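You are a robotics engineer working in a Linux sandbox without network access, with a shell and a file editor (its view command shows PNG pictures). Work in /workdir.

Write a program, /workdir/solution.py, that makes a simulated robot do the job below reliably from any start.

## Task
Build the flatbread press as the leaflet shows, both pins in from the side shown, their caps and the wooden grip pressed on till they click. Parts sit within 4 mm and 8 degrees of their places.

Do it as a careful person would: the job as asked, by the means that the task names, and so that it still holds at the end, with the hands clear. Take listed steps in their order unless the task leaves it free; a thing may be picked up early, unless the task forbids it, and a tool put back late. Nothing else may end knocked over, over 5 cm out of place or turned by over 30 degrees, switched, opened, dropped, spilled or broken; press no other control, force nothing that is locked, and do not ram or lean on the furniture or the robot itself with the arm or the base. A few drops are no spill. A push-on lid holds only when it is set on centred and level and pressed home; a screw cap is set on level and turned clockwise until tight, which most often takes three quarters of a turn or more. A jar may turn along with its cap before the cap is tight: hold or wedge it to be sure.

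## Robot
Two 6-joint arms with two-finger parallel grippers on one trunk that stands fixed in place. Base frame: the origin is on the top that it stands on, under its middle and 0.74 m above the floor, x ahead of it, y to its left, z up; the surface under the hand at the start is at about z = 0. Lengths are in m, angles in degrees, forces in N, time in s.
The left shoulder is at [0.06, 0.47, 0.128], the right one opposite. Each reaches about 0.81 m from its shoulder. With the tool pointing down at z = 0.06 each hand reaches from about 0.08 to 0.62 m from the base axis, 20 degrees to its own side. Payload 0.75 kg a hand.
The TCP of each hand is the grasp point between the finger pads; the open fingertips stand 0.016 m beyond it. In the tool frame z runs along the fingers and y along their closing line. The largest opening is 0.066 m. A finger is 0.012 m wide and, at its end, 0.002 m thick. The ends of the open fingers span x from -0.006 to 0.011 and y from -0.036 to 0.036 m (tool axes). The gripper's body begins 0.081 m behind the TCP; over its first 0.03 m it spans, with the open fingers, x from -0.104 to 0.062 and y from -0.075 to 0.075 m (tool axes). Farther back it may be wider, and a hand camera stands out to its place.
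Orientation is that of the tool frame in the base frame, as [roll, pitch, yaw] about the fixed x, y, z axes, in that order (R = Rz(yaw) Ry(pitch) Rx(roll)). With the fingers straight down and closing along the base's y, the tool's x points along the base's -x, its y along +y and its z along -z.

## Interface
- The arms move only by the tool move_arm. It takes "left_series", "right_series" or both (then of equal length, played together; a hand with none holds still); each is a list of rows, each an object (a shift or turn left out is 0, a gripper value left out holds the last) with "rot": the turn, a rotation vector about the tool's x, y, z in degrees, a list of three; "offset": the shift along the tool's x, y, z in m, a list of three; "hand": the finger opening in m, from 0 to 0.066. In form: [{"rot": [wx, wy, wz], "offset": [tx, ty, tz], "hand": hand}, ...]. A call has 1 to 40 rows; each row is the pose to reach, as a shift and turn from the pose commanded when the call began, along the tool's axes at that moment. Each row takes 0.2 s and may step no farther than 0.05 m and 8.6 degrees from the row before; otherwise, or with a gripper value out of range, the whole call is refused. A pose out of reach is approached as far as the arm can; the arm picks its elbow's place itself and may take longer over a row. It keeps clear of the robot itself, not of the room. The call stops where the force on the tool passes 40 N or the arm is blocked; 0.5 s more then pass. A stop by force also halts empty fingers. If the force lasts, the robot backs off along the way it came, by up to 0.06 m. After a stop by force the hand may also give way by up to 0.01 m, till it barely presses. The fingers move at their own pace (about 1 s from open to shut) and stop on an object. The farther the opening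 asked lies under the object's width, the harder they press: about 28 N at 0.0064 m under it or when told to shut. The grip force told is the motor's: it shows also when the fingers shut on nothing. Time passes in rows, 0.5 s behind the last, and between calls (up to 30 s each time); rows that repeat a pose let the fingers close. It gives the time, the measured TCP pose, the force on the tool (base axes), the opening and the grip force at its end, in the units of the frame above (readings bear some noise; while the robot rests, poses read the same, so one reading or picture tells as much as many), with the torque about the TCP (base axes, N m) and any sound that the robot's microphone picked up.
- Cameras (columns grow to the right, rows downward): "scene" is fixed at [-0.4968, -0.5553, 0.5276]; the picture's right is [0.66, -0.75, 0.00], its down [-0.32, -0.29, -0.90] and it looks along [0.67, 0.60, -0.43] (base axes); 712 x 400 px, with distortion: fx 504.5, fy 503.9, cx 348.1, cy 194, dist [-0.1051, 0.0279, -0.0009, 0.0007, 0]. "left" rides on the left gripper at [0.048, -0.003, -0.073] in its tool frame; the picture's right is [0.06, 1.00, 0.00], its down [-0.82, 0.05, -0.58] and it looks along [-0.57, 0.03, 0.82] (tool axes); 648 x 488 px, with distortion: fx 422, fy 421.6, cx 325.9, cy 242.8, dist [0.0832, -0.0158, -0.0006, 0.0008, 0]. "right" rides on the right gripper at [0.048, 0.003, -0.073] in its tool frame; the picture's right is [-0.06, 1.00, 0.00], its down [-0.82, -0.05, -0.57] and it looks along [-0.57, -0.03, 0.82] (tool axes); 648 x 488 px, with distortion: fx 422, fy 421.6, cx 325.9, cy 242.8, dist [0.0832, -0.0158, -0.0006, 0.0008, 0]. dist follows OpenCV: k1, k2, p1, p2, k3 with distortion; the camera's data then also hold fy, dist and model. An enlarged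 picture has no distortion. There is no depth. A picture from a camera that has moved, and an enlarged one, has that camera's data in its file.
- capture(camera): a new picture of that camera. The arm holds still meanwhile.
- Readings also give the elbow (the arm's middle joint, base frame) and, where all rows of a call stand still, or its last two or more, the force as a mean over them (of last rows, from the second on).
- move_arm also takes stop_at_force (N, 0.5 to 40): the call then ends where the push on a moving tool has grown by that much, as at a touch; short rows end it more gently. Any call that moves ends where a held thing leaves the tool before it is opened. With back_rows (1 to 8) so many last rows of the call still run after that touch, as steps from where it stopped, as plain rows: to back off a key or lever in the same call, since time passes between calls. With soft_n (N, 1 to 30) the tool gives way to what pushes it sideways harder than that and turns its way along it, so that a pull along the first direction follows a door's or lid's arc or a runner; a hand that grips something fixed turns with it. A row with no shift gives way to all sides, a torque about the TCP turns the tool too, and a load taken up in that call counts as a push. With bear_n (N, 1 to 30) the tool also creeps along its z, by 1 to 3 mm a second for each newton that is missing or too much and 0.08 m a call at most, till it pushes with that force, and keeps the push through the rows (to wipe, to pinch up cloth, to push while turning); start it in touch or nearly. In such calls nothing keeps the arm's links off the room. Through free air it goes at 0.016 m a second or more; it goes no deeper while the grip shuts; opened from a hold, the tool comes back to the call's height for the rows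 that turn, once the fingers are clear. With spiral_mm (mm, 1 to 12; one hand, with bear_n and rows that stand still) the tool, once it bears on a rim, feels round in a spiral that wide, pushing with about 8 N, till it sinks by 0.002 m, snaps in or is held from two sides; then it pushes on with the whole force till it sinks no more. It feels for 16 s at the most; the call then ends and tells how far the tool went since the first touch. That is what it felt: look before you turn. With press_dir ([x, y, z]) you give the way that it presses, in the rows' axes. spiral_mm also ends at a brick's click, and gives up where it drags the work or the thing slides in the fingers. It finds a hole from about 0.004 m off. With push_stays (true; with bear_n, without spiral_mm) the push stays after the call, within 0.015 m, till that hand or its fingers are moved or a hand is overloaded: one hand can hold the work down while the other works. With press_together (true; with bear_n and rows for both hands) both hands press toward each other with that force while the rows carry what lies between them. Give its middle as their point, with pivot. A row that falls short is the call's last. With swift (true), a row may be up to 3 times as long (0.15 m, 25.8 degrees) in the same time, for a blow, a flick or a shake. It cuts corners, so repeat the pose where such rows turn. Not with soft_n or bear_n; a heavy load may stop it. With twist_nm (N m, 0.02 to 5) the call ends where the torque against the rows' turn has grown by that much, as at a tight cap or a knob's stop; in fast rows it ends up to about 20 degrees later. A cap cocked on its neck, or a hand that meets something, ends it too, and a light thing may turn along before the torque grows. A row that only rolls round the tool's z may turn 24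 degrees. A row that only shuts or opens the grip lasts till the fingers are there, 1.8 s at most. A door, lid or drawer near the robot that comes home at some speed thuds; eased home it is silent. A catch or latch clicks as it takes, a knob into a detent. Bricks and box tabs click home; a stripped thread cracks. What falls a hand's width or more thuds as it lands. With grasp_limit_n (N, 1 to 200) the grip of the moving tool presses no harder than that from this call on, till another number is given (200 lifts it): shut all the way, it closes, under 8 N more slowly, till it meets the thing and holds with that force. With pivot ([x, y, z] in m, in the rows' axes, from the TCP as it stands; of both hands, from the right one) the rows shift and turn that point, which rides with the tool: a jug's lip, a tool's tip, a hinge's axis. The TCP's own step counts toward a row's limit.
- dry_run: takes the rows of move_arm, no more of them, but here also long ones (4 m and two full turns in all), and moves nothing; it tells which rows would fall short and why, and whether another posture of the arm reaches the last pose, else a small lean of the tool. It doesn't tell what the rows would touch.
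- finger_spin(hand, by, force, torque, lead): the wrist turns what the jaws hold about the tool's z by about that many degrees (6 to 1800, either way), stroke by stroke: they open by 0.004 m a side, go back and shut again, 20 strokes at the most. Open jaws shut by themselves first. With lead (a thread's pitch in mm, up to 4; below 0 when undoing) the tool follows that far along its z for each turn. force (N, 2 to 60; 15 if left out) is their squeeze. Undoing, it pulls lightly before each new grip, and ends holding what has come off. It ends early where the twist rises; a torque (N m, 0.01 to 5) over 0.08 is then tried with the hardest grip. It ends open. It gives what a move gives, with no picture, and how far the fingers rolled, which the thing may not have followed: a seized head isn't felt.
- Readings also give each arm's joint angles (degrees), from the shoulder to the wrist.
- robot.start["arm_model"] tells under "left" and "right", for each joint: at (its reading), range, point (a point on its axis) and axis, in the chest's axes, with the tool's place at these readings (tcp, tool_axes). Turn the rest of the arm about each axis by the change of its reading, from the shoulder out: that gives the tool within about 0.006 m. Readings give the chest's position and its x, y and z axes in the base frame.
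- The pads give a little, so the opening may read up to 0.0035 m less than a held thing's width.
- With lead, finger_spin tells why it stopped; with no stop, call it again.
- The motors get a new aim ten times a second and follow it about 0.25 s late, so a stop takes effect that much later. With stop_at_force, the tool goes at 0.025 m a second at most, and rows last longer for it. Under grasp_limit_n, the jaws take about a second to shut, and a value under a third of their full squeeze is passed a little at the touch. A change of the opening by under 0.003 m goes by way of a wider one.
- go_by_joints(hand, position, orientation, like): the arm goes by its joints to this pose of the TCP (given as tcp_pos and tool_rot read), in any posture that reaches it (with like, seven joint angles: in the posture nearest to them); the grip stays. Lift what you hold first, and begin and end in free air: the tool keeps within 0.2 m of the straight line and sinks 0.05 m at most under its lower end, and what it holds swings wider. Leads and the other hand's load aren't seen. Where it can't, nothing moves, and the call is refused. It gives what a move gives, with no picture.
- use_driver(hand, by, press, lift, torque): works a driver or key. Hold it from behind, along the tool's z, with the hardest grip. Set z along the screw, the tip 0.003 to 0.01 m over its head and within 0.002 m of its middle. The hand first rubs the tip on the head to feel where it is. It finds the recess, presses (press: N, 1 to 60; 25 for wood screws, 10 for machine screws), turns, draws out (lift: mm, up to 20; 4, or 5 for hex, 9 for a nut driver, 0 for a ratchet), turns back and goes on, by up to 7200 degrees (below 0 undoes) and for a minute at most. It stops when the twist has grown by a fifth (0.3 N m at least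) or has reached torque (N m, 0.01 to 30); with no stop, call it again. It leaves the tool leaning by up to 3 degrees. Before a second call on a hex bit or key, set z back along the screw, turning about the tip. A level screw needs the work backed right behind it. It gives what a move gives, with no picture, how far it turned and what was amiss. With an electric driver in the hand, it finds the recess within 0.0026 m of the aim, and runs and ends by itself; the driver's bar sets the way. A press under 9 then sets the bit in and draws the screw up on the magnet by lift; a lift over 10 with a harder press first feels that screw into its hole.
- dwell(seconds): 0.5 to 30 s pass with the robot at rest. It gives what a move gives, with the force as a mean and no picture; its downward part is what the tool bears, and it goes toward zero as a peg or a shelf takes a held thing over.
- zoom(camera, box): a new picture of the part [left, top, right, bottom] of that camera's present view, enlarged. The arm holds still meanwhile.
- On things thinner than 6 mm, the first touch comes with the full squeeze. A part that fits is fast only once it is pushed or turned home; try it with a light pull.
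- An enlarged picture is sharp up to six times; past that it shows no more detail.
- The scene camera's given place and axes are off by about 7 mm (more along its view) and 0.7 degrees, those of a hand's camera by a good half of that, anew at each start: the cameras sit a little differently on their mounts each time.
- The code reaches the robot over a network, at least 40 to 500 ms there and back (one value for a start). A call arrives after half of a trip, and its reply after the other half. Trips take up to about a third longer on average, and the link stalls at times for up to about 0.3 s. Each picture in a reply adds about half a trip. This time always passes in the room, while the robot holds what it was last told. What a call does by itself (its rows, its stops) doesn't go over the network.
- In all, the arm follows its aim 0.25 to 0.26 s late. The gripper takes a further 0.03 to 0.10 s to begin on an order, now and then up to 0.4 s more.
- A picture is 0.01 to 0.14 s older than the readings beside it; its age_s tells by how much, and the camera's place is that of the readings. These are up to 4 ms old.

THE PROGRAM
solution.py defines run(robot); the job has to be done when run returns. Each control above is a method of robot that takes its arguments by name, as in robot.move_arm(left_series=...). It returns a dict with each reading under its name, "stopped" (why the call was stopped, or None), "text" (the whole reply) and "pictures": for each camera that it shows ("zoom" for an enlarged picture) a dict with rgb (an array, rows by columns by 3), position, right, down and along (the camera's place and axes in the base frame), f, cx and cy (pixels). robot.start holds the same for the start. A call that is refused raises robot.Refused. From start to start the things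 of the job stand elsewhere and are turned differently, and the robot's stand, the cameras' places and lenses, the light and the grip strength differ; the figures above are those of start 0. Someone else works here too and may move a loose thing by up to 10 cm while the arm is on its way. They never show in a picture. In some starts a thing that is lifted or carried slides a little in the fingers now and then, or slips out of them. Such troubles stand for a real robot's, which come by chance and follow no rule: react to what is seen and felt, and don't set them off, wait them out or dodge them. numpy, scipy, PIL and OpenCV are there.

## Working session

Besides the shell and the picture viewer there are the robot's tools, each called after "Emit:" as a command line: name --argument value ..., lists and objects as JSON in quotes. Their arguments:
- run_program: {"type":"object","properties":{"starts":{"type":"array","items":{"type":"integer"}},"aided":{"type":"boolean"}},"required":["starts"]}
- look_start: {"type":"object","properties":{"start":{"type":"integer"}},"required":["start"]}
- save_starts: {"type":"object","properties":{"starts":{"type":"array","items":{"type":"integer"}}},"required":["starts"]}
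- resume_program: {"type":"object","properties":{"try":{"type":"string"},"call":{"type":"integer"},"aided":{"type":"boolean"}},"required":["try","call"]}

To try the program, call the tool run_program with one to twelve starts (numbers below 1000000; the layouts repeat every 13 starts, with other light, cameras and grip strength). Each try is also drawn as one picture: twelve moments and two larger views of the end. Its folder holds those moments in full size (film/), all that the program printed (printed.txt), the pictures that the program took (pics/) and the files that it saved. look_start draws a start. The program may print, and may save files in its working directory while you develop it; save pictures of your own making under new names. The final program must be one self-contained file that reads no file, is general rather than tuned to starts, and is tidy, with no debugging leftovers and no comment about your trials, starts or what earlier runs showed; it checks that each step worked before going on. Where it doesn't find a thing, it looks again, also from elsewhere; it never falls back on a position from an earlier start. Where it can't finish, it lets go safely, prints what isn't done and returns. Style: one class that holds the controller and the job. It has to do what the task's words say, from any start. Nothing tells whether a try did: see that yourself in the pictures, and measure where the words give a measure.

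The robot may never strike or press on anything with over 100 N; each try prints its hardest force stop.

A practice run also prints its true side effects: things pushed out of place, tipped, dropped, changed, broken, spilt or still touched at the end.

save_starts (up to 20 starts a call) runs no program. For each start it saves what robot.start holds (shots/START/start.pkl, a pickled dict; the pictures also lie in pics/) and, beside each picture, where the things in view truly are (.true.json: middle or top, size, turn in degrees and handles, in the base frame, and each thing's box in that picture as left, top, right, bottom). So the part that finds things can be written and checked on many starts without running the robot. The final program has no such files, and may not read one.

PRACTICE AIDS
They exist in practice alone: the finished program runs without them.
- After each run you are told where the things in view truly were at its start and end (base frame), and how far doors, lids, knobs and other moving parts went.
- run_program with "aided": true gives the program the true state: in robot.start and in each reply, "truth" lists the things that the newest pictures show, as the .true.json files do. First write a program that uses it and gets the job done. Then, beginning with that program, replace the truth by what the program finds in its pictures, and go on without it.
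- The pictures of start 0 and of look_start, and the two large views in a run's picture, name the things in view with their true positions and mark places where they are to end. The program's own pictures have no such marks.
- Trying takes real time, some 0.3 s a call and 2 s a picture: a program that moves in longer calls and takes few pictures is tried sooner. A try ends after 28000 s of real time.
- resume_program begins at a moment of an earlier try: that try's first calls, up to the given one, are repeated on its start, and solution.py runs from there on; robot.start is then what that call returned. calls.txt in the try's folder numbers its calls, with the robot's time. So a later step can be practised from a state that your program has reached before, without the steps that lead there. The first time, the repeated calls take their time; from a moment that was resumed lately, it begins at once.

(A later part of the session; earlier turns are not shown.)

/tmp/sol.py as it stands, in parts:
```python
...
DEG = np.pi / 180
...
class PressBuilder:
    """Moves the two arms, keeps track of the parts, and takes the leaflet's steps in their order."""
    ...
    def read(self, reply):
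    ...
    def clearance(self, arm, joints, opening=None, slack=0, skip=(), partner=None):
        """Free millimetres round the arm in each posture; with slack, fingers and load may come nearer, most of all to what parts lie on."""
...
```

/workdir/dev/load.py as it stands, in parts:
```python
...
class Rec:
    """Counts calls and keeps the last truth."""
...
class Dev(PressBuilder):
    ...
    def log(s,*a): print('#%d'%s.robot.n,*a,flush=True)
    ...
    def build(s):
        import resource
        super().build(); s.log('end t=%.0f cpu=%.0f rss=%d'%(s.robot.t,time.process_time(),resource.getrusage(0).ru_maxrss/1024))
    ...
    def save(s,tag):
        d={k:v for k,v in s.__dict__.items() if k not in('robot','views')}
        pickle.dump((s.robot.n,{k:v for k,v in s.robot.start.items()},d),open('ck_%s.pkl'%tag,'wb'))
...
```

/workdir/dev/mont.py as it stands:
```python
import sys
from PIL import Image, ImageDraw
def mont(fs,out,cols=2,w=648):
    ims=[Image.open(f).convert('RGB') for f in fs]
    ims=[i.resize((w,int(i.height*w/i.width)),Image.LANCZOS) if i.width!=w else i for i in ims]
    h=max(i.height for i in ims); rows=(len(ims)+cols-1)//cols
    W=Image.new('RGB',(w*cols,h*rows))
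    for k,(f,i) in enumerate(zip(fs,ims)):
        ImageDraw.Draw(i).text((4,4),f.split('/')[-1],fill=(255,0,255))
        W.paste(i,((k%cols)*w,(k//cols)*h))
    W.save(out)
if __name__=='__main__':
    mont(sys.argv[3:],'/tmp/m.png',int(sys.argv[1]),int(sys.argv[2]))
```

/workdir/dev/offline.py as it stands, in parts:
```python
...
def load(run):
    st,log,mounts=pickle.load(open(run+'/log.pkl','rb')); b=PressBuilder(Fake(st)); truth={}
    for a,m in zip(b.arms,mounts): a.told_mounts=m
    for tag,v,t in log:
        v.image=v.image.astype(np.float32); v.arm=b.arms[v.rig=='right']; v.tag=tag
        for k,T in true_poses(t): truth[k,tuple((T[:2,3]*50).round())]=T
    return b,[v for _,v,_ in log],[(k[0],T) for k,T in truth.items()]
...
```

```bash
cd /workdir/runs/052_start72 && awk '$2>700 && $2<1000' calls.txt | tr '\n' ';' | cut -c1-3000; echo; ls pics | grep png | awk -F_ '$1>500 && $1<670' | tr '\n' ' '
```

```text
460 702.0 s move_arm;461 702.2 s capture;462 715.3 s move_arm;463 715.5 s capture;464 725.4 s move_arm;465 725.6 s capture;466 754.5 s move_arm;467 754.6 s zoom;468 760.7 s move_arm;469 760.9 s capture;470 764.1 s move_arm;471 764.2 s capture;472 782.9 s move_arm;473 783.0 s zoom;474 788.7 s move_arm;475 791.6 s move_arm;476 793.1 s move_arm;477 793.2 s capture;478 814.5 s move_arm;479 814.6 s zoom;480 819.1 s move_arm;481 822.3 s move_arm;482 825.8 s move_arm;483 829.1 s move_arm;484 829.3 s zoom;485 833.6 s move_arm;486 833.8 s zoom;487 837.6 s move_arm;488 840.9 s move_arm;489 841.0 s zoom;490 848.0 s move_arm;491 851.0 s move_arm;492 855.4 s move_arm;493 856.8 s move_arm;494 857.0 s zoom;495 861.5 s move_arm;496 863.0 s move_arm;497 866.7 s move_arm;498 870.0 s move_arm;499 870.2 s zoom;500 874.5 s move_arm;501 874.7 s zoom;502 878.5 s move_arm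;503 881.8 s move_arm;504 881.9 s zoom;505 887.7 s move_arm;506 890.8 s move_arm;507 894.4 s move_arm;508 895.7 s move_arm;509 895.8 s zoom;510 899.9 s move_arm;511 901.4 s move_arm;512 904.7 s move_arm;513 908.0 s move_arm;514 908.2 s zoom;515 912.4 s move_arm;516 912.5 s zoom;517 916.4 s move_arm;518 919.7 s move_arm;519 919.8 s zoom;520 926.9 s move_arm;521 929.9 s move_arm;522 934.0 s move_arm;523 935.2 s move_arm;524 935.4 s zoom;525 939.6 s move_arm;526 941.0 s move_arm;527 944.8 s move_arm;528 948.0 s move_arm;529 948.2 s zoom;530 952.6 s move_arm;531 952.7 s zoom;532 956.6 s move_arm;533 959.9 s move_arm;534 960.0 s zoom;535 966.9 s move_arm;536 969.9 s move_arm;537 973.8 s move_arm;538 975.1 s move_arm;539 975.3 s zoom;540 980.2 s move_arm;541 980.3 s capture;

504_zoom.png 506_right.png 508_right.png 511_right.png 513_zoom.png 515_left.png 518_left.png 520_zoom.png 524_left.png 527_zoom.png 532_zoom.png 534_zoom.png 537_zoom.png 542_zoom.png 548_zoom.png 550_zoom.png 553_zoom.png 558_zoom.png 564_zoom.png 566_zoom.png 569_zoom.png 574_zoom.png 579_zoom.png 581_zoom.png 585_zoom.png 590_zoom.png 592_left.png 597_zoom.png 600_left.png 604_left.png 608_left.png 611_left.png 613_left.png 615_zoom.png 617_left.png 621_left.png 626_left.png 628_zoom.png 630_left.png 632_zoom.png 634_left.png 636_zoom.png 651_zoom.png 653_zoom.png 656_zoom.png 661_zoom.png 663_left.png 666_zoom.png 668_left.png 
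```

```bash
cd /workdir/runs/052_start72/pics && ls | grep png | awk -F_ '$1>470 && $1<506' | tr '\n' ' '; python3 ../../../dev/mont.py 4 400 $(ls | grep png | awk -F_ '$1>=492 && $1<535' | head -16)
```

```text
483_right.png 486_right.png 488_right.png 490_right.png 492_right.png 494_zoom.png 496_zoom.png 500_zoom.png 504_zoom.png 
```

View /tmp/m.png

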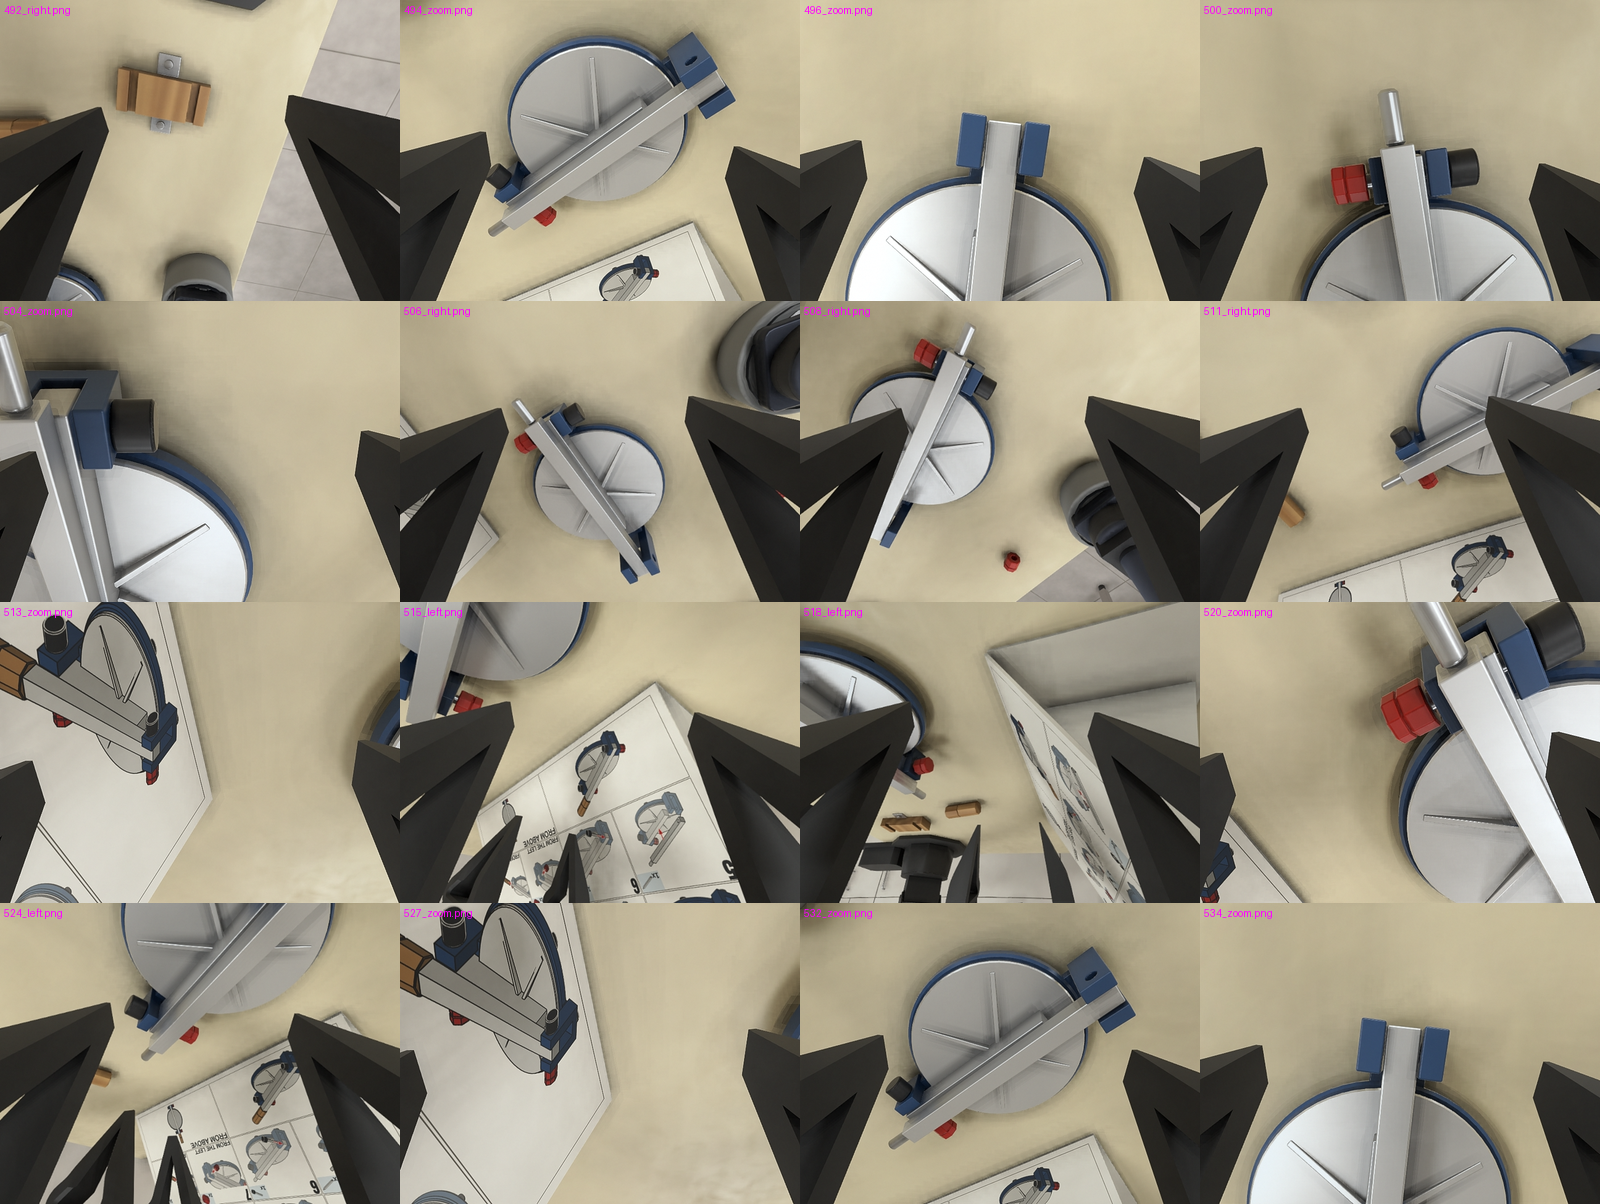

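```bash
cd /workdir/runs/052_start72 && awk '$2>630 && $2<705' calls.txt | tr '\n' ';'; cd pics; ls | grep png | awk -F_ '$1>440 && $1<494' | tr '\n' ' '; python3 ../../../dev/mont.py 4 400 $(ls | grep png | awk -F_ '$1>=455 && $1<492' | tail -12); for f in 483_right 486_right; do cat $f.json; echo; done
```

```text
434 631.5 s move_arm;435 631.7 s dry_run;436 631.9 s dry_run;437 634.5 s move_arm;438 637.5 s move_arm;439 639.2 s move_arm;440 639.3 s capture;441 647.1 s move_arm;442 647.3 s capture;443 653.1 s move_arm;444 653.2 s capture;445 656.3 s move_arm;446 656.5 s capture;447 659.6 s move_arm;448 659.8 s capture;449 670.8 s move_arm;450 671.0 s zoom;451 675.6 s move_arm;452 675.7 s zoom;453 679.7 s move_arm;454 683.0 s move_arm;455 683.2 s zoom;456 690.3 s move_arm;457 693.3 s move_arm;458 696.8 s move_arm;459 697.0 s zoom;460 702.0 s move_arm;461 702.2 s capture;442_zoom.png 443_zoom.png 450_zoom.png 458_zoom.png 469_zoom.png 483_right.png 486_right.png 488_right.png 490_right.png 492_right.png {"position": [0.0178, -0.3782, 0.3], "right": [-0.9224, 0.3821, 0.0558], "down": [0.37, 0.8331, 0.411], "along": [0.1106, 0.3998, -0.9099], "f": 422.0, "cx": 325.9, "cy": 242.8, "fy": 421.6, "dist": [0.0832, -0.0158, -0.0006, 0.0008, 0], "model": "radial", "age_s": 0.037}
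{"position": [0.0935, -0.3641, 0.2932], "right": [-0.7911, -0.61, 0.046], "down": [-0.5214, 0.7116, 0.471], "along": [-0.32, 0.3486, -0.881], "f": 422.0, "cx": 325.9, "cy": 242.8, "fy": 421.6, "dist": [0.0832, -0.0158, -0.0006, 0.0008, 0], "model": "radial", "age_s": 0.047}
```

View /tmp/m.png

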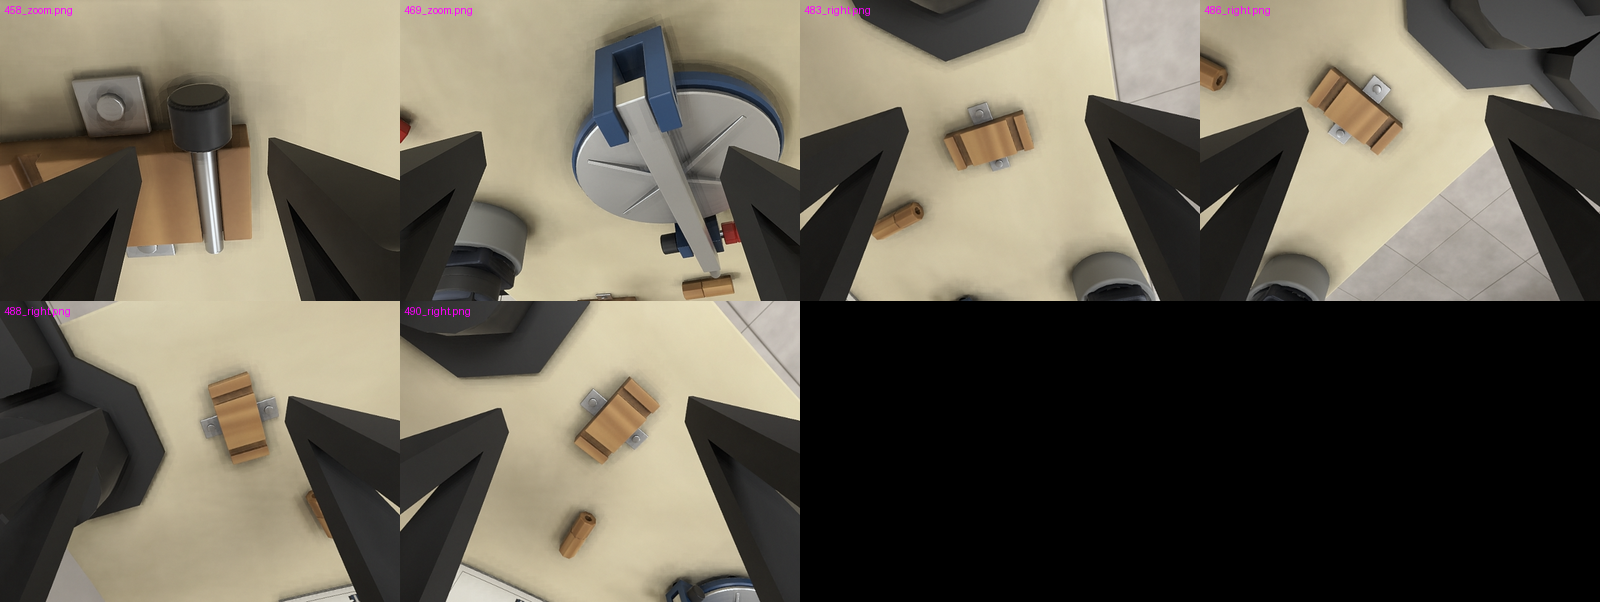

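```bash
cd /workdir/runs/052_start72 && sed -n 408,442p calls.txt | tr '\n' ';'; ls pics | grep json | awk -F_ '$1>440 && $1<486'; cat pics/458_zoom.json; echo; cat pics/469_zoom.json; ls -la . pics | head -20
```

```text
408 604.7 s zoom;409 606.7 s move_arm;410 607.0 s dry_run;411 607.1 s dry_run;412 607.3 s dry_run;413 608.8 s move_arm;414 610.6 s move_arm;415 610.8 s zoom;416 612.5 s move_arm;417 614.4 s move_arm;418 615.6 s move_arm;419 616.9 s move_arm;420 618.2 s move_arm;421 619.3 s move_arm;422 621.2 s move_arm;423 621.4 s dry_run;424 621.6 s dry_run;425 624.2 s move_arm;426 624.4 s zoom;427 625.4 s dry_run;428 625.6 s dry_run;429 625.9 s dry_run;430 626.1 s dry_run;431 628.5 s move_arm;432 628.6 s dry_run;433 628.8 s dry_run;434 631.5 s move_arm;435 631.7 s dry_run;436 631.9 s dry_run;437 634.5 s move_arm;438 637.5 s move_arm;439 639.2 s move_arm;440 639.3 s capture;441 647.1 s move_arm;442 647.3 s capture;442_zoom.json
443_zoom.json
450_zoom.json
458_zoom.json
469_zoom.json
483_right.json
{"position": [0.0352, -0.356, 0.1368], "right": [-0.9785, 0.1891, 0.0819], "down": [0.1973, 0.7431, 0.6394], "along": [0.0601, 0.6418, -0.7645], "f": 610.9, "cx": 343.9, "cy": 342.9, "age_s": 0.032}
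{"position": [0.1966, 0.3011, 0.2015], "right": [0.9878, -0.1551, 0.0094], "down": [-0.0943, -0.5507, 0.8293], "along": [-0.1235, -0.8202, -0.5587], "f": 574.1, "cx": 329.9, "cy": 322.2, "age_s": 0.036}.:
total 1456
drwxr-xr-x   4 agent agent    4096 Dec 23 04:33 .
drwxr-xr-x 132 agent agent    4096 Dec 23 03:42 ..
-rw-r--r--   1 agent agent   16859 Jan  1  1970 calls.txt
drwxr-xr-x   2 agent agent    4096 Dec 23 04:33 film
-rw-r--r--   1 agent agent 1320135 Jan  1  1970 film.png
drwxr-xr-x   2 agent agent   20480 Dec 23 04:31 pics
-rw-r--r--   1 agent agent     571 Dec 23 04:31 printed.txt
-rw-r--r--   1 agent agent  109259 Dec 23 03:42 solution.py

pics:
total 94064
drwxr-xr-x 2 agent agent  20480 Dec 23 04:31 .
drwxr-xr-x 4 agent agent   4096 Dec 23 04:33 ..
-rw-r--r-- 1 agent agent    277 Jan  1  1970 000_left.json
-rw-r--r-- 1 agent agent 372397 Jan  1  1970 000_left.png
-rw-r--r-- 1 agent agent    277 Jan  1  1970 000_right.json
-rw-r--r-- 1 agent agent 378675 Jan  1  1970 000_right.png
-rw-r--r-- 1 agent agent    278 Jan  1  1970 000_scene.json
```

```bash
cd /workdir && cat > solution.py <<'E'
exec(open('/workdir/dev/load.py').read())
class L(Dev):
    def leeway(s,*a): return PressBuilder.leeway(s,*a)
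    def brace(s,arm,pin):
        s.save('brace_%d'%s.robot.n); return super().brace(arm,pin)
    def travel(s,arm,goal,opening=None):
        try: super().travel(arm,goal,opening)
        except RuntimeError:
            s.log('NO WAY',arm.hand,(arm.joints/DEG).round(0),(goal/DEG).round(0),s.clearance(arm,[arm.joints,goal]).round(1)); s.goal=goal; s.save('noway_%d'%s.robot.n); raise
    def tries(s,*steps):
        r=super().tries(*steps)
        if not r: s.log('TROUBLE'); s.save('trouble_%d'%s.robot.n)
        return r or s.mishaps>2
def run(robot):
    L(Rec(robot)).build()
E
```

```text
(no output)
```

Emit:
run_program --starts '[82,81]'

```text
start 82: the program ran to its end; ended at 1065 s after 800 calls; force stops 0; side effects: pr cap1 is still touched; picture: runs/053_start82/film.png
truly, at the start (base frame, m): press base middle [0.178, 0.072, 0.033], turned -12.0 degrees; press plate middle [0.244, 0.347, 0.013], turned -9.0 degrees; press lever middle [0.094, -0.119, 0.008], turned -99.0 degrees; hinge pin middle [0.058, -0.276, 0.016], turned 0.0 degrees; hinge pin middle [0.122, -0.276, 0.016], turned 0.0 degrees; wooden grip middle [0.252, -0.253, 0.012], turned -82.0 degrees; pin cap middle [0.015, 0.218, 0.01], turned -23.0 degrees; pin cap middle [0.049, 0.307, 0.01], turned -19.0 degrees; leaflet middle [0.433, -0.088, 0.133], turned -98.0 degrees
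truly, at the end (base frame, m): press base middle [0.196, 0.066, 0.033], turned -167.0 degrees; press plate middle [0.199, 0.051, 0.033], turned -166.0 degrees; press lever middle [0.2, 0.051, 0.054], turned -167.0 degrees; hinge pin middle [0.17, 0.159, 0.054], turned -77.0 degrees; hinge pin middle [0.217, -0.028, 0.033], turned -77.0 degrees; wooden grip middle [0.252, -0.253, 0.012], turned -82.0 degrees; pin cap middle [0.211, 0.167, 0.055], turned -83.0 degrees; leaflet middle [0.433, -0.088, 0.133], turned -98.0 degrees
(307) [-3.3 -0.   0.5] swing 0.2
#709 state base [201.2 64.5 1.5 | -0.3 -1.6 -76.6] lever [-0.1 0.5 -0.2 | 0.2 0.1 -0.1] high pin [-3.3 -0.0 0.5 | 0.0 -1.0 -0.5]
#709 == mount high cap t=962 cpu=226
#718 grasp high cap [52.4 305.4 8.6 | 0.1 -0.0 -107.7] 0 margin 0
#719 grasp high cap [52.4 305.4 8.6 | 0.1 -0.0 -107.7] [3.5 0.0 11.0 | 180.0 0.0 180.0] margin 22
#728 take left high cap True 18.7 m=0.97 [3.5 0.0 10.7 | -179.8 0.3 -179.9]
#729 PUT DOWN high cap
#739  at [60.1 299.8 10.5 | -0.5 0.8 -119.8]
#749 grasp high cap [61.0 301.3 8.9 | 0.1 0.1 -119.5] [0.7 0.0 11.5 | 180.0 10.0 180.0] margin 10
#758 take left high cap True 18.6 m=0.96 [2.3 0.0 10.7 | -179.3 -9.3 -180.0]
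#771    look [-23.   -1.5   1. ] [ 0.  -2.6  0.6] 0.95(207) 0.92(79) 0.93(111) | 0.98(390) 0.98(152) 0.94(105)
#774    look [-23.4   0.8   0.2] [ 0.2 -0.1  0.2] 0.93(209) 0.91(86) 0.97(111) | 0.97(391) 0.98(152) 0.91(111)
#780    look [-13.1   1.    0.5] [-0.6  0.7  0.6] 0.97(148) 0.95(39) 1.00(111) | 0.92(277) 0.86(88) 0.93(87)
#784    look [-12.9   0.6   0.4] [-0.8  0.5  0.7] 0.98(144) 0.97(33) 0.99(111) | 0.93(274) 0.87(85) 0.94(87)
#787    look [-7.1  1.  -0.1] [-1.   1.   0.3] 0.97(127) 0.94(18) 0.99(111) | 0.92(276) 0.86(87) 0.99(67)
#790    look [-6.7  0.9  0.3] [-1.2  1.  -0.3] 0.98(128) 1.00(15) 0.99(111) | 0.93(276) 0.88(86) 0.98(66)
   #795 move_arm right hand out of reach, approached as far as the arm can: row 4 (row 4: the arm would meet the robot's body; short by 0.017 m and 4.0 degrees)
   #796 move_arm right hand out of reach, approached as far as the arm can: row 1 (row 1: the arm would meet the robot's body; short by 0.006 m and 1.0 degrees)
   #797 move_arm right hand out of reach, approached as far as the arm can: row 1 (row 1: the arm would meet the robot's body; short by 0.005 m and 0.0 degrees)
   #798 move_arm right hand out of reach, approached as far as the arm can: row 1 (row 1: the arm would meet the robot's body; short by 0.006 m and 1.0 degrees)
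   #799 move_arm right hand out of reach, approached as far as the arm can: row 1 (row 1: the arm would meet the robot's body; short by 0.006 m and 1.0 degrees)
   #800 move_arm right hand out of reach, approached as far as the arm can: row 1 (row 1: the arm would meet the robot's body; short by 0.006 m and 1.0 degrees)
#800 NO WAY right [105.  11.  30. -24.  37.  29.] [ 91.  35.  77. -31.  39. -73.] [40. 14.]
Trouble: the right arm finds no clear way.
#800 TROUBLE
The press is built.
#800 end t=1065 cpu=245 rss=194

start 81: the program ran to its end; ended at 477 s after 268 calls; force stops 0; side effects: pr pin1 is still touched; picture: runs/053_start81/film.png
truly, at the start (base frame, m): press base middle [0.191, -0.023, 0.033], turned -96.0 degrees; press plate middle [0.26, 0.329, 0.013], turned -103.0 degrees; press lever middle [0.124, -0.165, 0.008], turned -100.0 degrees; hinge pin middle [0.058, -0.276, 0.016], turned 0.0 degrees; hinge pin middle [0.122, -0.276, 0.016], turned 0.0 degrees; wooden grip middle [0.341, -0.208, 0.012], turned -97.0 degrees; pin cap middle [0.03, 0.128, 0.01], turned -42.0 degrees; pin cap middle [0.147, 0.188, 0.01], turned -20.0 degrees
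truly, at the end (base frame, m): press base middle [0.191, -0.023, 0.033], turned -96.0 degrees; press plate middle [0.207, -0.026, 0.033], turned -95.0 degrees; press lever middle [0.124, -0.165, 0.008], turned -100.0 degrees; hinge pin middle [0.058, -0.276, 0.016], turned 0.0 degrees; hinge pin middle [0.282, -0.089, 0.034], turned -12.0 degrees; wooden grip middle [0.341, -0.208, 0.012], turned -97.0 degrees; pin cap middle [0.03, 0.128, 0.01], turned -42.0 degrees; leaflet middle [0.512, 0.0, 0.133], turned -93.0 degrees
in 22
#71 take left plate True 15.5 m=1.00 [11.6 -0.2 29.6 | 179.4 1.0 -180.0]
#81    look [ 1.  -0.2 38.4] [0.4 0.2 0.5] 1.00(10) 0.92(212) | 0.93(107) 0.84(193)
#87    look [ 0.  -0.1 27. ] [-0.1 -0.2  0.6] 1.00(30) 0.95(209) | 0.79(91) 0.90(213)
#90    look [-0.1  0.2 21.1] [ 0.4 -0.1  0.6] 0.95(35) 0.95(210) | 0.79(96) 0.91(202)
#94    look [-0.2  0.5 12.7] [ 0.1 -0.3  0.6] 0.96(50) 0.96(210) | 0.89(95) 0.91(200)
#98    look [-0.   0.3  2.9] [0.5 0.2 0.5] 0.97(60) 0.95(209) | 0.81(110) 0.91(198)
#100    look [-0.1  0.4  2.5] [0.6 0.3 0.5] 0.97(63) 0.95(209) | 0.81(109) 0.93(195)
#103    look [-0.  -0.1  0.9] [0.7 0.2 0.5] 0.98(60) 0.98(208) | 0.85(116) 0.92(186)
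#107 judge plate 0.94(387) [-0.1 -0.3  0.7] 
#109 state base [193.0 -24.6 -1.9 | -0.0 -0.5 -5.8] plate [-0.1 -0.3 0.7 | -0.2 -0.3 0.5]
#109 == mount low pin t=221 cpu=62
#115 grasp low pin [119.6 -302.8 15.7 | -0.0 0.5 88.3] [-1.3 0.0 9.8 | 180.0 10.0 180.0] margin 22
#130 take right low pin True 18.4 m=0.83 [2.0 -0.0 11.8 | 179.8 -9.5 -179.3]
#140    look [-63.7  -1.5   0.1] [0.2 0.3 0.7] 0.91(118) 0.99(163) | 0.98(316) 0.70(222)
#144    look [-67.2   0.4  -0.5] [-0.2  0.3 -0.1] 0.90(126) 0.98(164) | 0.97(316) 0.69(223)
#150    look [-57.7  -0.2   0.9] [-0.7 -1.4 -0. ] 0.90(143) 1.00(98) | 0.96(311) 0.59(86)
Trouble: the low pin isn't seen where it should be.
#156 TROUBLE
#156 LET GO [None, 'low pin']
#157 BACK OUT low pin
#158 PUT DOWN low pin
#169  at [119.5 -303.8 17.5 | 0.4 0.8 88.4]
#172 review left
#176 judge plate 0.91(250) [-0.1 -0.3  0.2] 
#177 == mount low pin t=333 cpu=81
#184 grasp low pin [119.2 -300.6 16.4 | 0.0 1.3 88.7] [-1.3 0.0 9.8 | 180.0 10.0 180.0] margin 22
#196 take right low pin True 18.3 m=0.85 [0.6 -0.0 9.0 | -179.7 -10.5 -179.6]
#205    look [-65.   -2.3   0.7] [ 0.3  0.5 -0.3] 0.90(116) 0.97(167) | 0.98(320) 0.73(218)
Trouble: the low pin isn't seen where it should be.
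#211 TROUBLE
#211 LET GO [None, 'low pin']
#212 BACK OUT low pin
#214 PUT DOWN low pin
#230  at [119.4 -302.7 18.4 | -0.3 -0.7 88.4]
#233 review left
#237 judge plate 0.87(244) [-0.5 -0.1 -0. ] 
#238 == mount low pin t=435 cpu=95
#245 grasp low pin [119.0 -301.0 17.2 | 0.0 1.6 88.6] [-1.3 0.0 9.8 | 180.0 10.0 180.0] margin 22
#253 take right low pin True 18.3 m=0.86 [0.5 0.0 9.4 | 180.0 -10.1 179.9]
#262    look [-65.3  -1.6  -1.2] [0.2 0.1 0.1] 0.93(119) 0.99(169) | 0.97(318) 0.70(220)
Trouble: the low pin isn't seen where it should be.
#268 TROUBLE
The press is built.
#268 end t=476 cpu=106 rss=198
```

```bash
cd /workdir && cat runs/053_start82/printed.txt | grep -v "   look" | grep -v '^\.$' | cut -c1-220 | head -120; ls runs/053_start81/ov | tr '\n' ' '
```

```text
#32 gauge 12 [1.4 0.9 1.1 1.9 1.2 0.7 0.7 0.5 0.4 0.8 0.5 0.6]
#32 gauge 12 [1.4 0.9 1.1 1.9 1.2 0.7 0.7 0.5 0.4 0.8 0.5 0.6]
#32 survey t=67 cpu=20
#50 leaflet [350.0 -70.0 0.0 | 0.0 0.0 -8.0] base [183.7 72.5 0.0 | 0.0 0.0 78.5] rest [97.1 -301.7 16.0 | 0.0 0.0 90.2] plate [247.4 333.0 -2.0 | 0.0 -0.1 81.6] lever [-11.3 -102.2 8.2 | 0.0 0.0 -8.4] low cap [19.3 215.
#50 sites 8 22 cpu=77
#50 drag [183.7 72.5 0.0 | 0.0 0.0 78.5] [(1, -60, 0), (-1, -70, 0), (1, -30, 0)]
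#63 take left base True 40.1 m=0.88 [-94.2 1.2 40.0 | 179.3 -1.2 -0.5]
#72  -> True [232.8 36.4 -0.3 | -0.3 0.0 19.8]
#72 drag [232.8 36.4 -0.3 | -0.3 0.0 19.8] [(-1, -60, 0), (1, -30, 0)]
#75 take left base False 65.9 m=0.13 
#77 SEARCH base [0.233 0.037 0.   ]
#79  found base [235.3 90.3 -0.2 | -0.1 -0.2 17.1]
#81 inspect base moved 54 mm 3 deg False
#82  -> True [235.2 90.0 0.2 | -0.0 0.0 17.2]
#82 drag [235.2 90.0 0.2 | -0.0 0.0 17.2] [(-1, -40, 0), (1, -60, 0), (1, 0, 14)]
#91 take left base True 40.0 m=0.84 [-93.4 -0.5 57.4 | 179.2 -0.0 179.9]
#99  -> True [233.3 127.5 0.2 | -0.1 0.0 -21.9]
#99 drag [233.3 127.5 0.2 | -0.1 0.0 -21.9] [(1, -40, 0), (1, 0, 14), (1, -20, 0)]
#108 take left base True 40.1 m=0.92 [100.5 -0.3 41.5 | -180.0 -0.1 179.8]
#120  -> True [201.6 66.8 -0.8 | -0.1 -0.1 -76.5]
#120 == mount plate t=268 cpu=98
#126 grasp plate [247.6 333.0 -0.9 | 0.0 0.1 81.6] [12.5 0.0 29.0 | 180.0 0.0 180.0] margin 22
#137 take left plate True 15.9 m=0.92 [12.8 -0.2 28.3 | 179.4 -0.2 -179.9]
#190 judge plate 0.97(380) [0.4 0.2 0.4] 
#192 state base [201.6 65.2 -1.4 | -0.1 -0.3 -76.2] plate [0.4 0.2 0.4 | -0.1 -0.2 0.5]
#192 == mount low pin t=349 cpu=106
#198 grasp low pin [127.7 -303.8 17.2 | 0.0 -0.2 91.4] [-1.3 0.0 9.8 | 180.0 10.0 180.0] margin 22
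#208 take right low pin True 18.6 m=0.87 [0.8 -0.0 9.5 | 179.2 -9.4 -179.4]
#240 BACK OUT low pin
#264 BACK OUT low pin
#288 BACK OUT low pin
#342 judge plate 0.89(278) [0.3 0.5 0.4] low pin 0.87(280) [-3.1  0.1 -0.2] 
#346 state base [201.2 66.2 -2.3 | 0.1 -1.0 -76.7] plate [0.3 0.5 0.4 | 0.0 -0.2 1.3] low pin [-3.1 0.1 -0.2 | 0.0 -0.2 -0.4]
#346 == mount low cap t=489 cpu=125
#352 grasp low cap [18.8 214.6 8.6 | 0.3 0.0 -112.1] [-1.1 0.0 11.6 | 180.0 20.0 180.0] margin 22
#362 take left low cap True 18.4 m=0.99 [3.4 0.0 11.1 | -179.4 -19.3 179.3]
#402 press [-7.7 -0.7  0.6]
   #404 move_arm heard: snap
#410 judge low pin 0.97(81) [-0.3  0.5 -0.2] low cap 0.94(177) [ 1.6 -0.1 -0.5] 
#413 state base [202.2 66.8 -2.1 | 0.4 -0.5 -77.1] low pin [-0.3 0.5 -0.2 | -0.0 0.1 0.2] low cap [1.9 -0.6 -0.7 | 1.5 -0.3 0.7]
#413 == mount lever t=579 cpu=137
#417 grasp lever [-11.3 -102.8 8.4 | 0.0 0.2 -8.1] [102.3 0.0 14.0 | 180.0 10.0 -0.0] margin 22
#426 take right lever True 15.1 m=1.00 [-98.3 -0.7 31.1 | -178.8 10.0 0.4]
#473 judge low cap 0.00(0) [-0.  0.  0.] lever 0.78(151) [-0.5 -0.4 -0.2] swing -0.2
#477 state base [201.7 65.9 0.0 | -0.1 -0.1 -76.3] low cap [0.6 -0.1 -0.6 | -0.0 0.2 -0.1] lever [-0.5 -0.4 -0.2 | -0.0 -0.1 0.0]
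#477 == mount high pin t=665 cpu=154
#484 grasp high pin [63.6 -302.4 16.8 | 0.0 0.0 90.6] [-0.4 0.0 9.6 | 180.0 5.0 180.0] margin 22
#494 take right high pin True 18.5 m=0.77 [0.2 0.0 8.8 | -179.9 -4.1 179.9]
Trouble: the high pin slipped out of the fingers.
#495 TROUBLE
#495 LET GO [None, None]
   #496 stopped: stopped in row 1 (right hand): the held thing left the tool; the commanded pose is now the measured one
#501 SEARCH high pin [ 0.064 -0.303  0.   ]
#504  found high pin [64.1 -305.0 11.5 | 1.0 -10.2 85.4]
#504 review left
#508 judge low cap 0.00(0) [-0.  0. -0.] lever 0.98(64) [-0.8 -0.9 -0.1] swing 2.2
#511 judge low cap 0.85(172) [ 0.7  0.  -0.9] lever 0.78(201) [-0.7  1.2  0.1] swing 0.6
#512 == mount high pin t=735 cpu=173
#518 grasp high pin [62.8 -304.0 12.7 | -0.3 -19.8 86.5] [0.5 0.0 8.8 | 180.0 -15.0 180.0] margin 22
#529 take right high pin True 18.5 m=0.85 [-2.1 0.0 8.3 | 180.0 16.4 179.6]
   #539 stopped: stopped in row 1 (right hand): the held thing left the tool; the commanded pose is now the measured one
#539 NO WAY right [ 88. -38. 144.   1.  72.   3.] [79. 41. 66. 35. 59. 48.] [40. 39.]
Trouble: the high pin slipped out of the fingers.
#539 TROUBLE
#539 LET GO [None, None]
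#545 SEARCH high pin [ 0.063 -0.301  0.   ]
#548  found high pin [72.4 -320.0 9.9 | 1.1 -18.2 75.9]
#548 review left
#552 judge low cap 0.00(0) [-0.  0.  0.] lever 0.98(64) [-0.8 -0.9 -0.1] swing 1.9
#555 judge low cap 0.89(166) [ 0.9 -0.  -0.8] lever 0.80(194) [-0.4  1.1  0.1] swing 0.6
#556 == mount high pin t=814 cpu=198
#562 grasp high pin [71.1 -320.0 11.8 | -0.4 -18.2 77.4] [0.5 0.0 8.8 | 180.0 -15.0 180.0] margin 10
   #570 move_arm right hand out of reach, approached as far as the arm can: row 1 (row 1: the arm would meet the robot's body; short by 0.005 m and 0.0 degrees)
#572 take right high pin True 18.2 m=0.95 [-3.8 0.0 12.8 | -179.7 15.5 179.6]
#608 BACK OUT high pin
#642 BACK OUT high pin
#705 judge lever 0.91(118) [-0.1  0.5 -0.2] high pin 0.82(307) [-3.3 -0.   0.5] swing 0.2
#709 state base [201.2 64.5 1.5 | -0.3 -1.6 -76.6] lever [-0.1 0.5 -0.2 | 0.2 0.1 -0.1] high pin [-3.3 -0.0 0.5 | 0.0 -1.0 -0.5]
#709 == mount high cap t=962 cpu=226
#718 grasp high cap [52.4 305.4 8.6 | 0.1 -0.0 -107.7] 0 margin 0
#719 grasp high cap [52.4 305.4 8.6 | 0.1 -0.0 -107.7] [3.5 0.0 11.0 | 180.0 0.0 180.0] margin 22
#728 take left high cap True 18.7 m=0.97 [3.5 0.0 10.7 | -179.8 0.3 -179.9]
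#729 PUT DOWN high cap
#739  at [60.1 299.8 10.5 | -0.5 0.8 -119.8]
#749 grasp high cap [61.0 301.3 8.9 | 0.1 0.1 -119.5] [0.7 0.0 11.5 | 180.0 10.0 180.0] margin 10
#758 take left high cap True 18.6 m=0.96 [2.3 0.0 10.7 | -179.3 -9.3 -180.0]
   #795 move_arm right hand out of reach, approached as far as the arm can: row 4 (row 4: the arm would meet the robot's body; short by 0.017 m and 4.0 degrees)
   #796 move_arm right hand out of reach, approached as far as the arm can: row 1 (row 1: the arm would meet the robot's body; short by 0.006 m and 1.0 degrees)
   #797 move_arm right hand out of reach, approached as far as the arm can: row 1 (row 1: the arm would meet the robot's body; short by 0.005 m and 0.0 degrees)
   #798 move_arm right hand out of reach, approached as far as the arm can: row 1 (row 1: the arm would meet the robot's body; short by 0.006 m and 1.0 degrees)
   #799 move_arm right hand out of reach, approached as far as the arm can: row 1 (row 1: the arm would meet the robot's body; short by 0.006 m and 1.0 degrees)
   #800 move_arm right hand out of reach, approached as far as the arm can: row 1 (row 1: the arm would meet the robot's body; short by 0.006 m and 1.0 degrees)
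#800 NO WAY right [105.  11.  30. -24.  37.  29.] [ 91.  35.  77. -31.  39. -73.] [40. 14.]
Trouble: the right arm finds no clear way.
#800 TROUBLE
The press is built.
#800 end t=1065 cpu=245 rss=194
0056_plate.jpg 0064_plate.jpg 0074_watch.jpg 0081_watch.jpg 0087_watch.jpg 0090_watch.jpg 0094_watch.jpg 0098_watch.jpg 0100_watch.jpg 0103_watch.jpg 0107_watch.jpg 0113_low_pin.jpg 0121_low_pin.jpg 0134_watch.jpg 0140_watch.jpg 0144_watch.jpg 0150_watch.jpg 0156_lost.jpg 0156_scene.pkl.gz 0174_base.jpg 0176_watch.jpg 0182_low_pin.jpg 0187_low_pin.jpg 0199_watch.jpg 0205_watch.jpg 0211_lost.jpg 0211_scene.pkl.gz 0235_base.jpg 0237_watch.jpg 0243_low_pin.jpg 0248_low_pin.jpg 0256_watch.jpg 0262_watch.jpg 0268_lost.jpg 0268_scene.pkl.gz 
```

```bash
cd /workdir/runs/053_start81/ov && python3 ../../../dev/mont.py 1 1296 0144_watch.jpg 0150_watch.jpg 0156_lost.jpg
```

```text
(no output)
```

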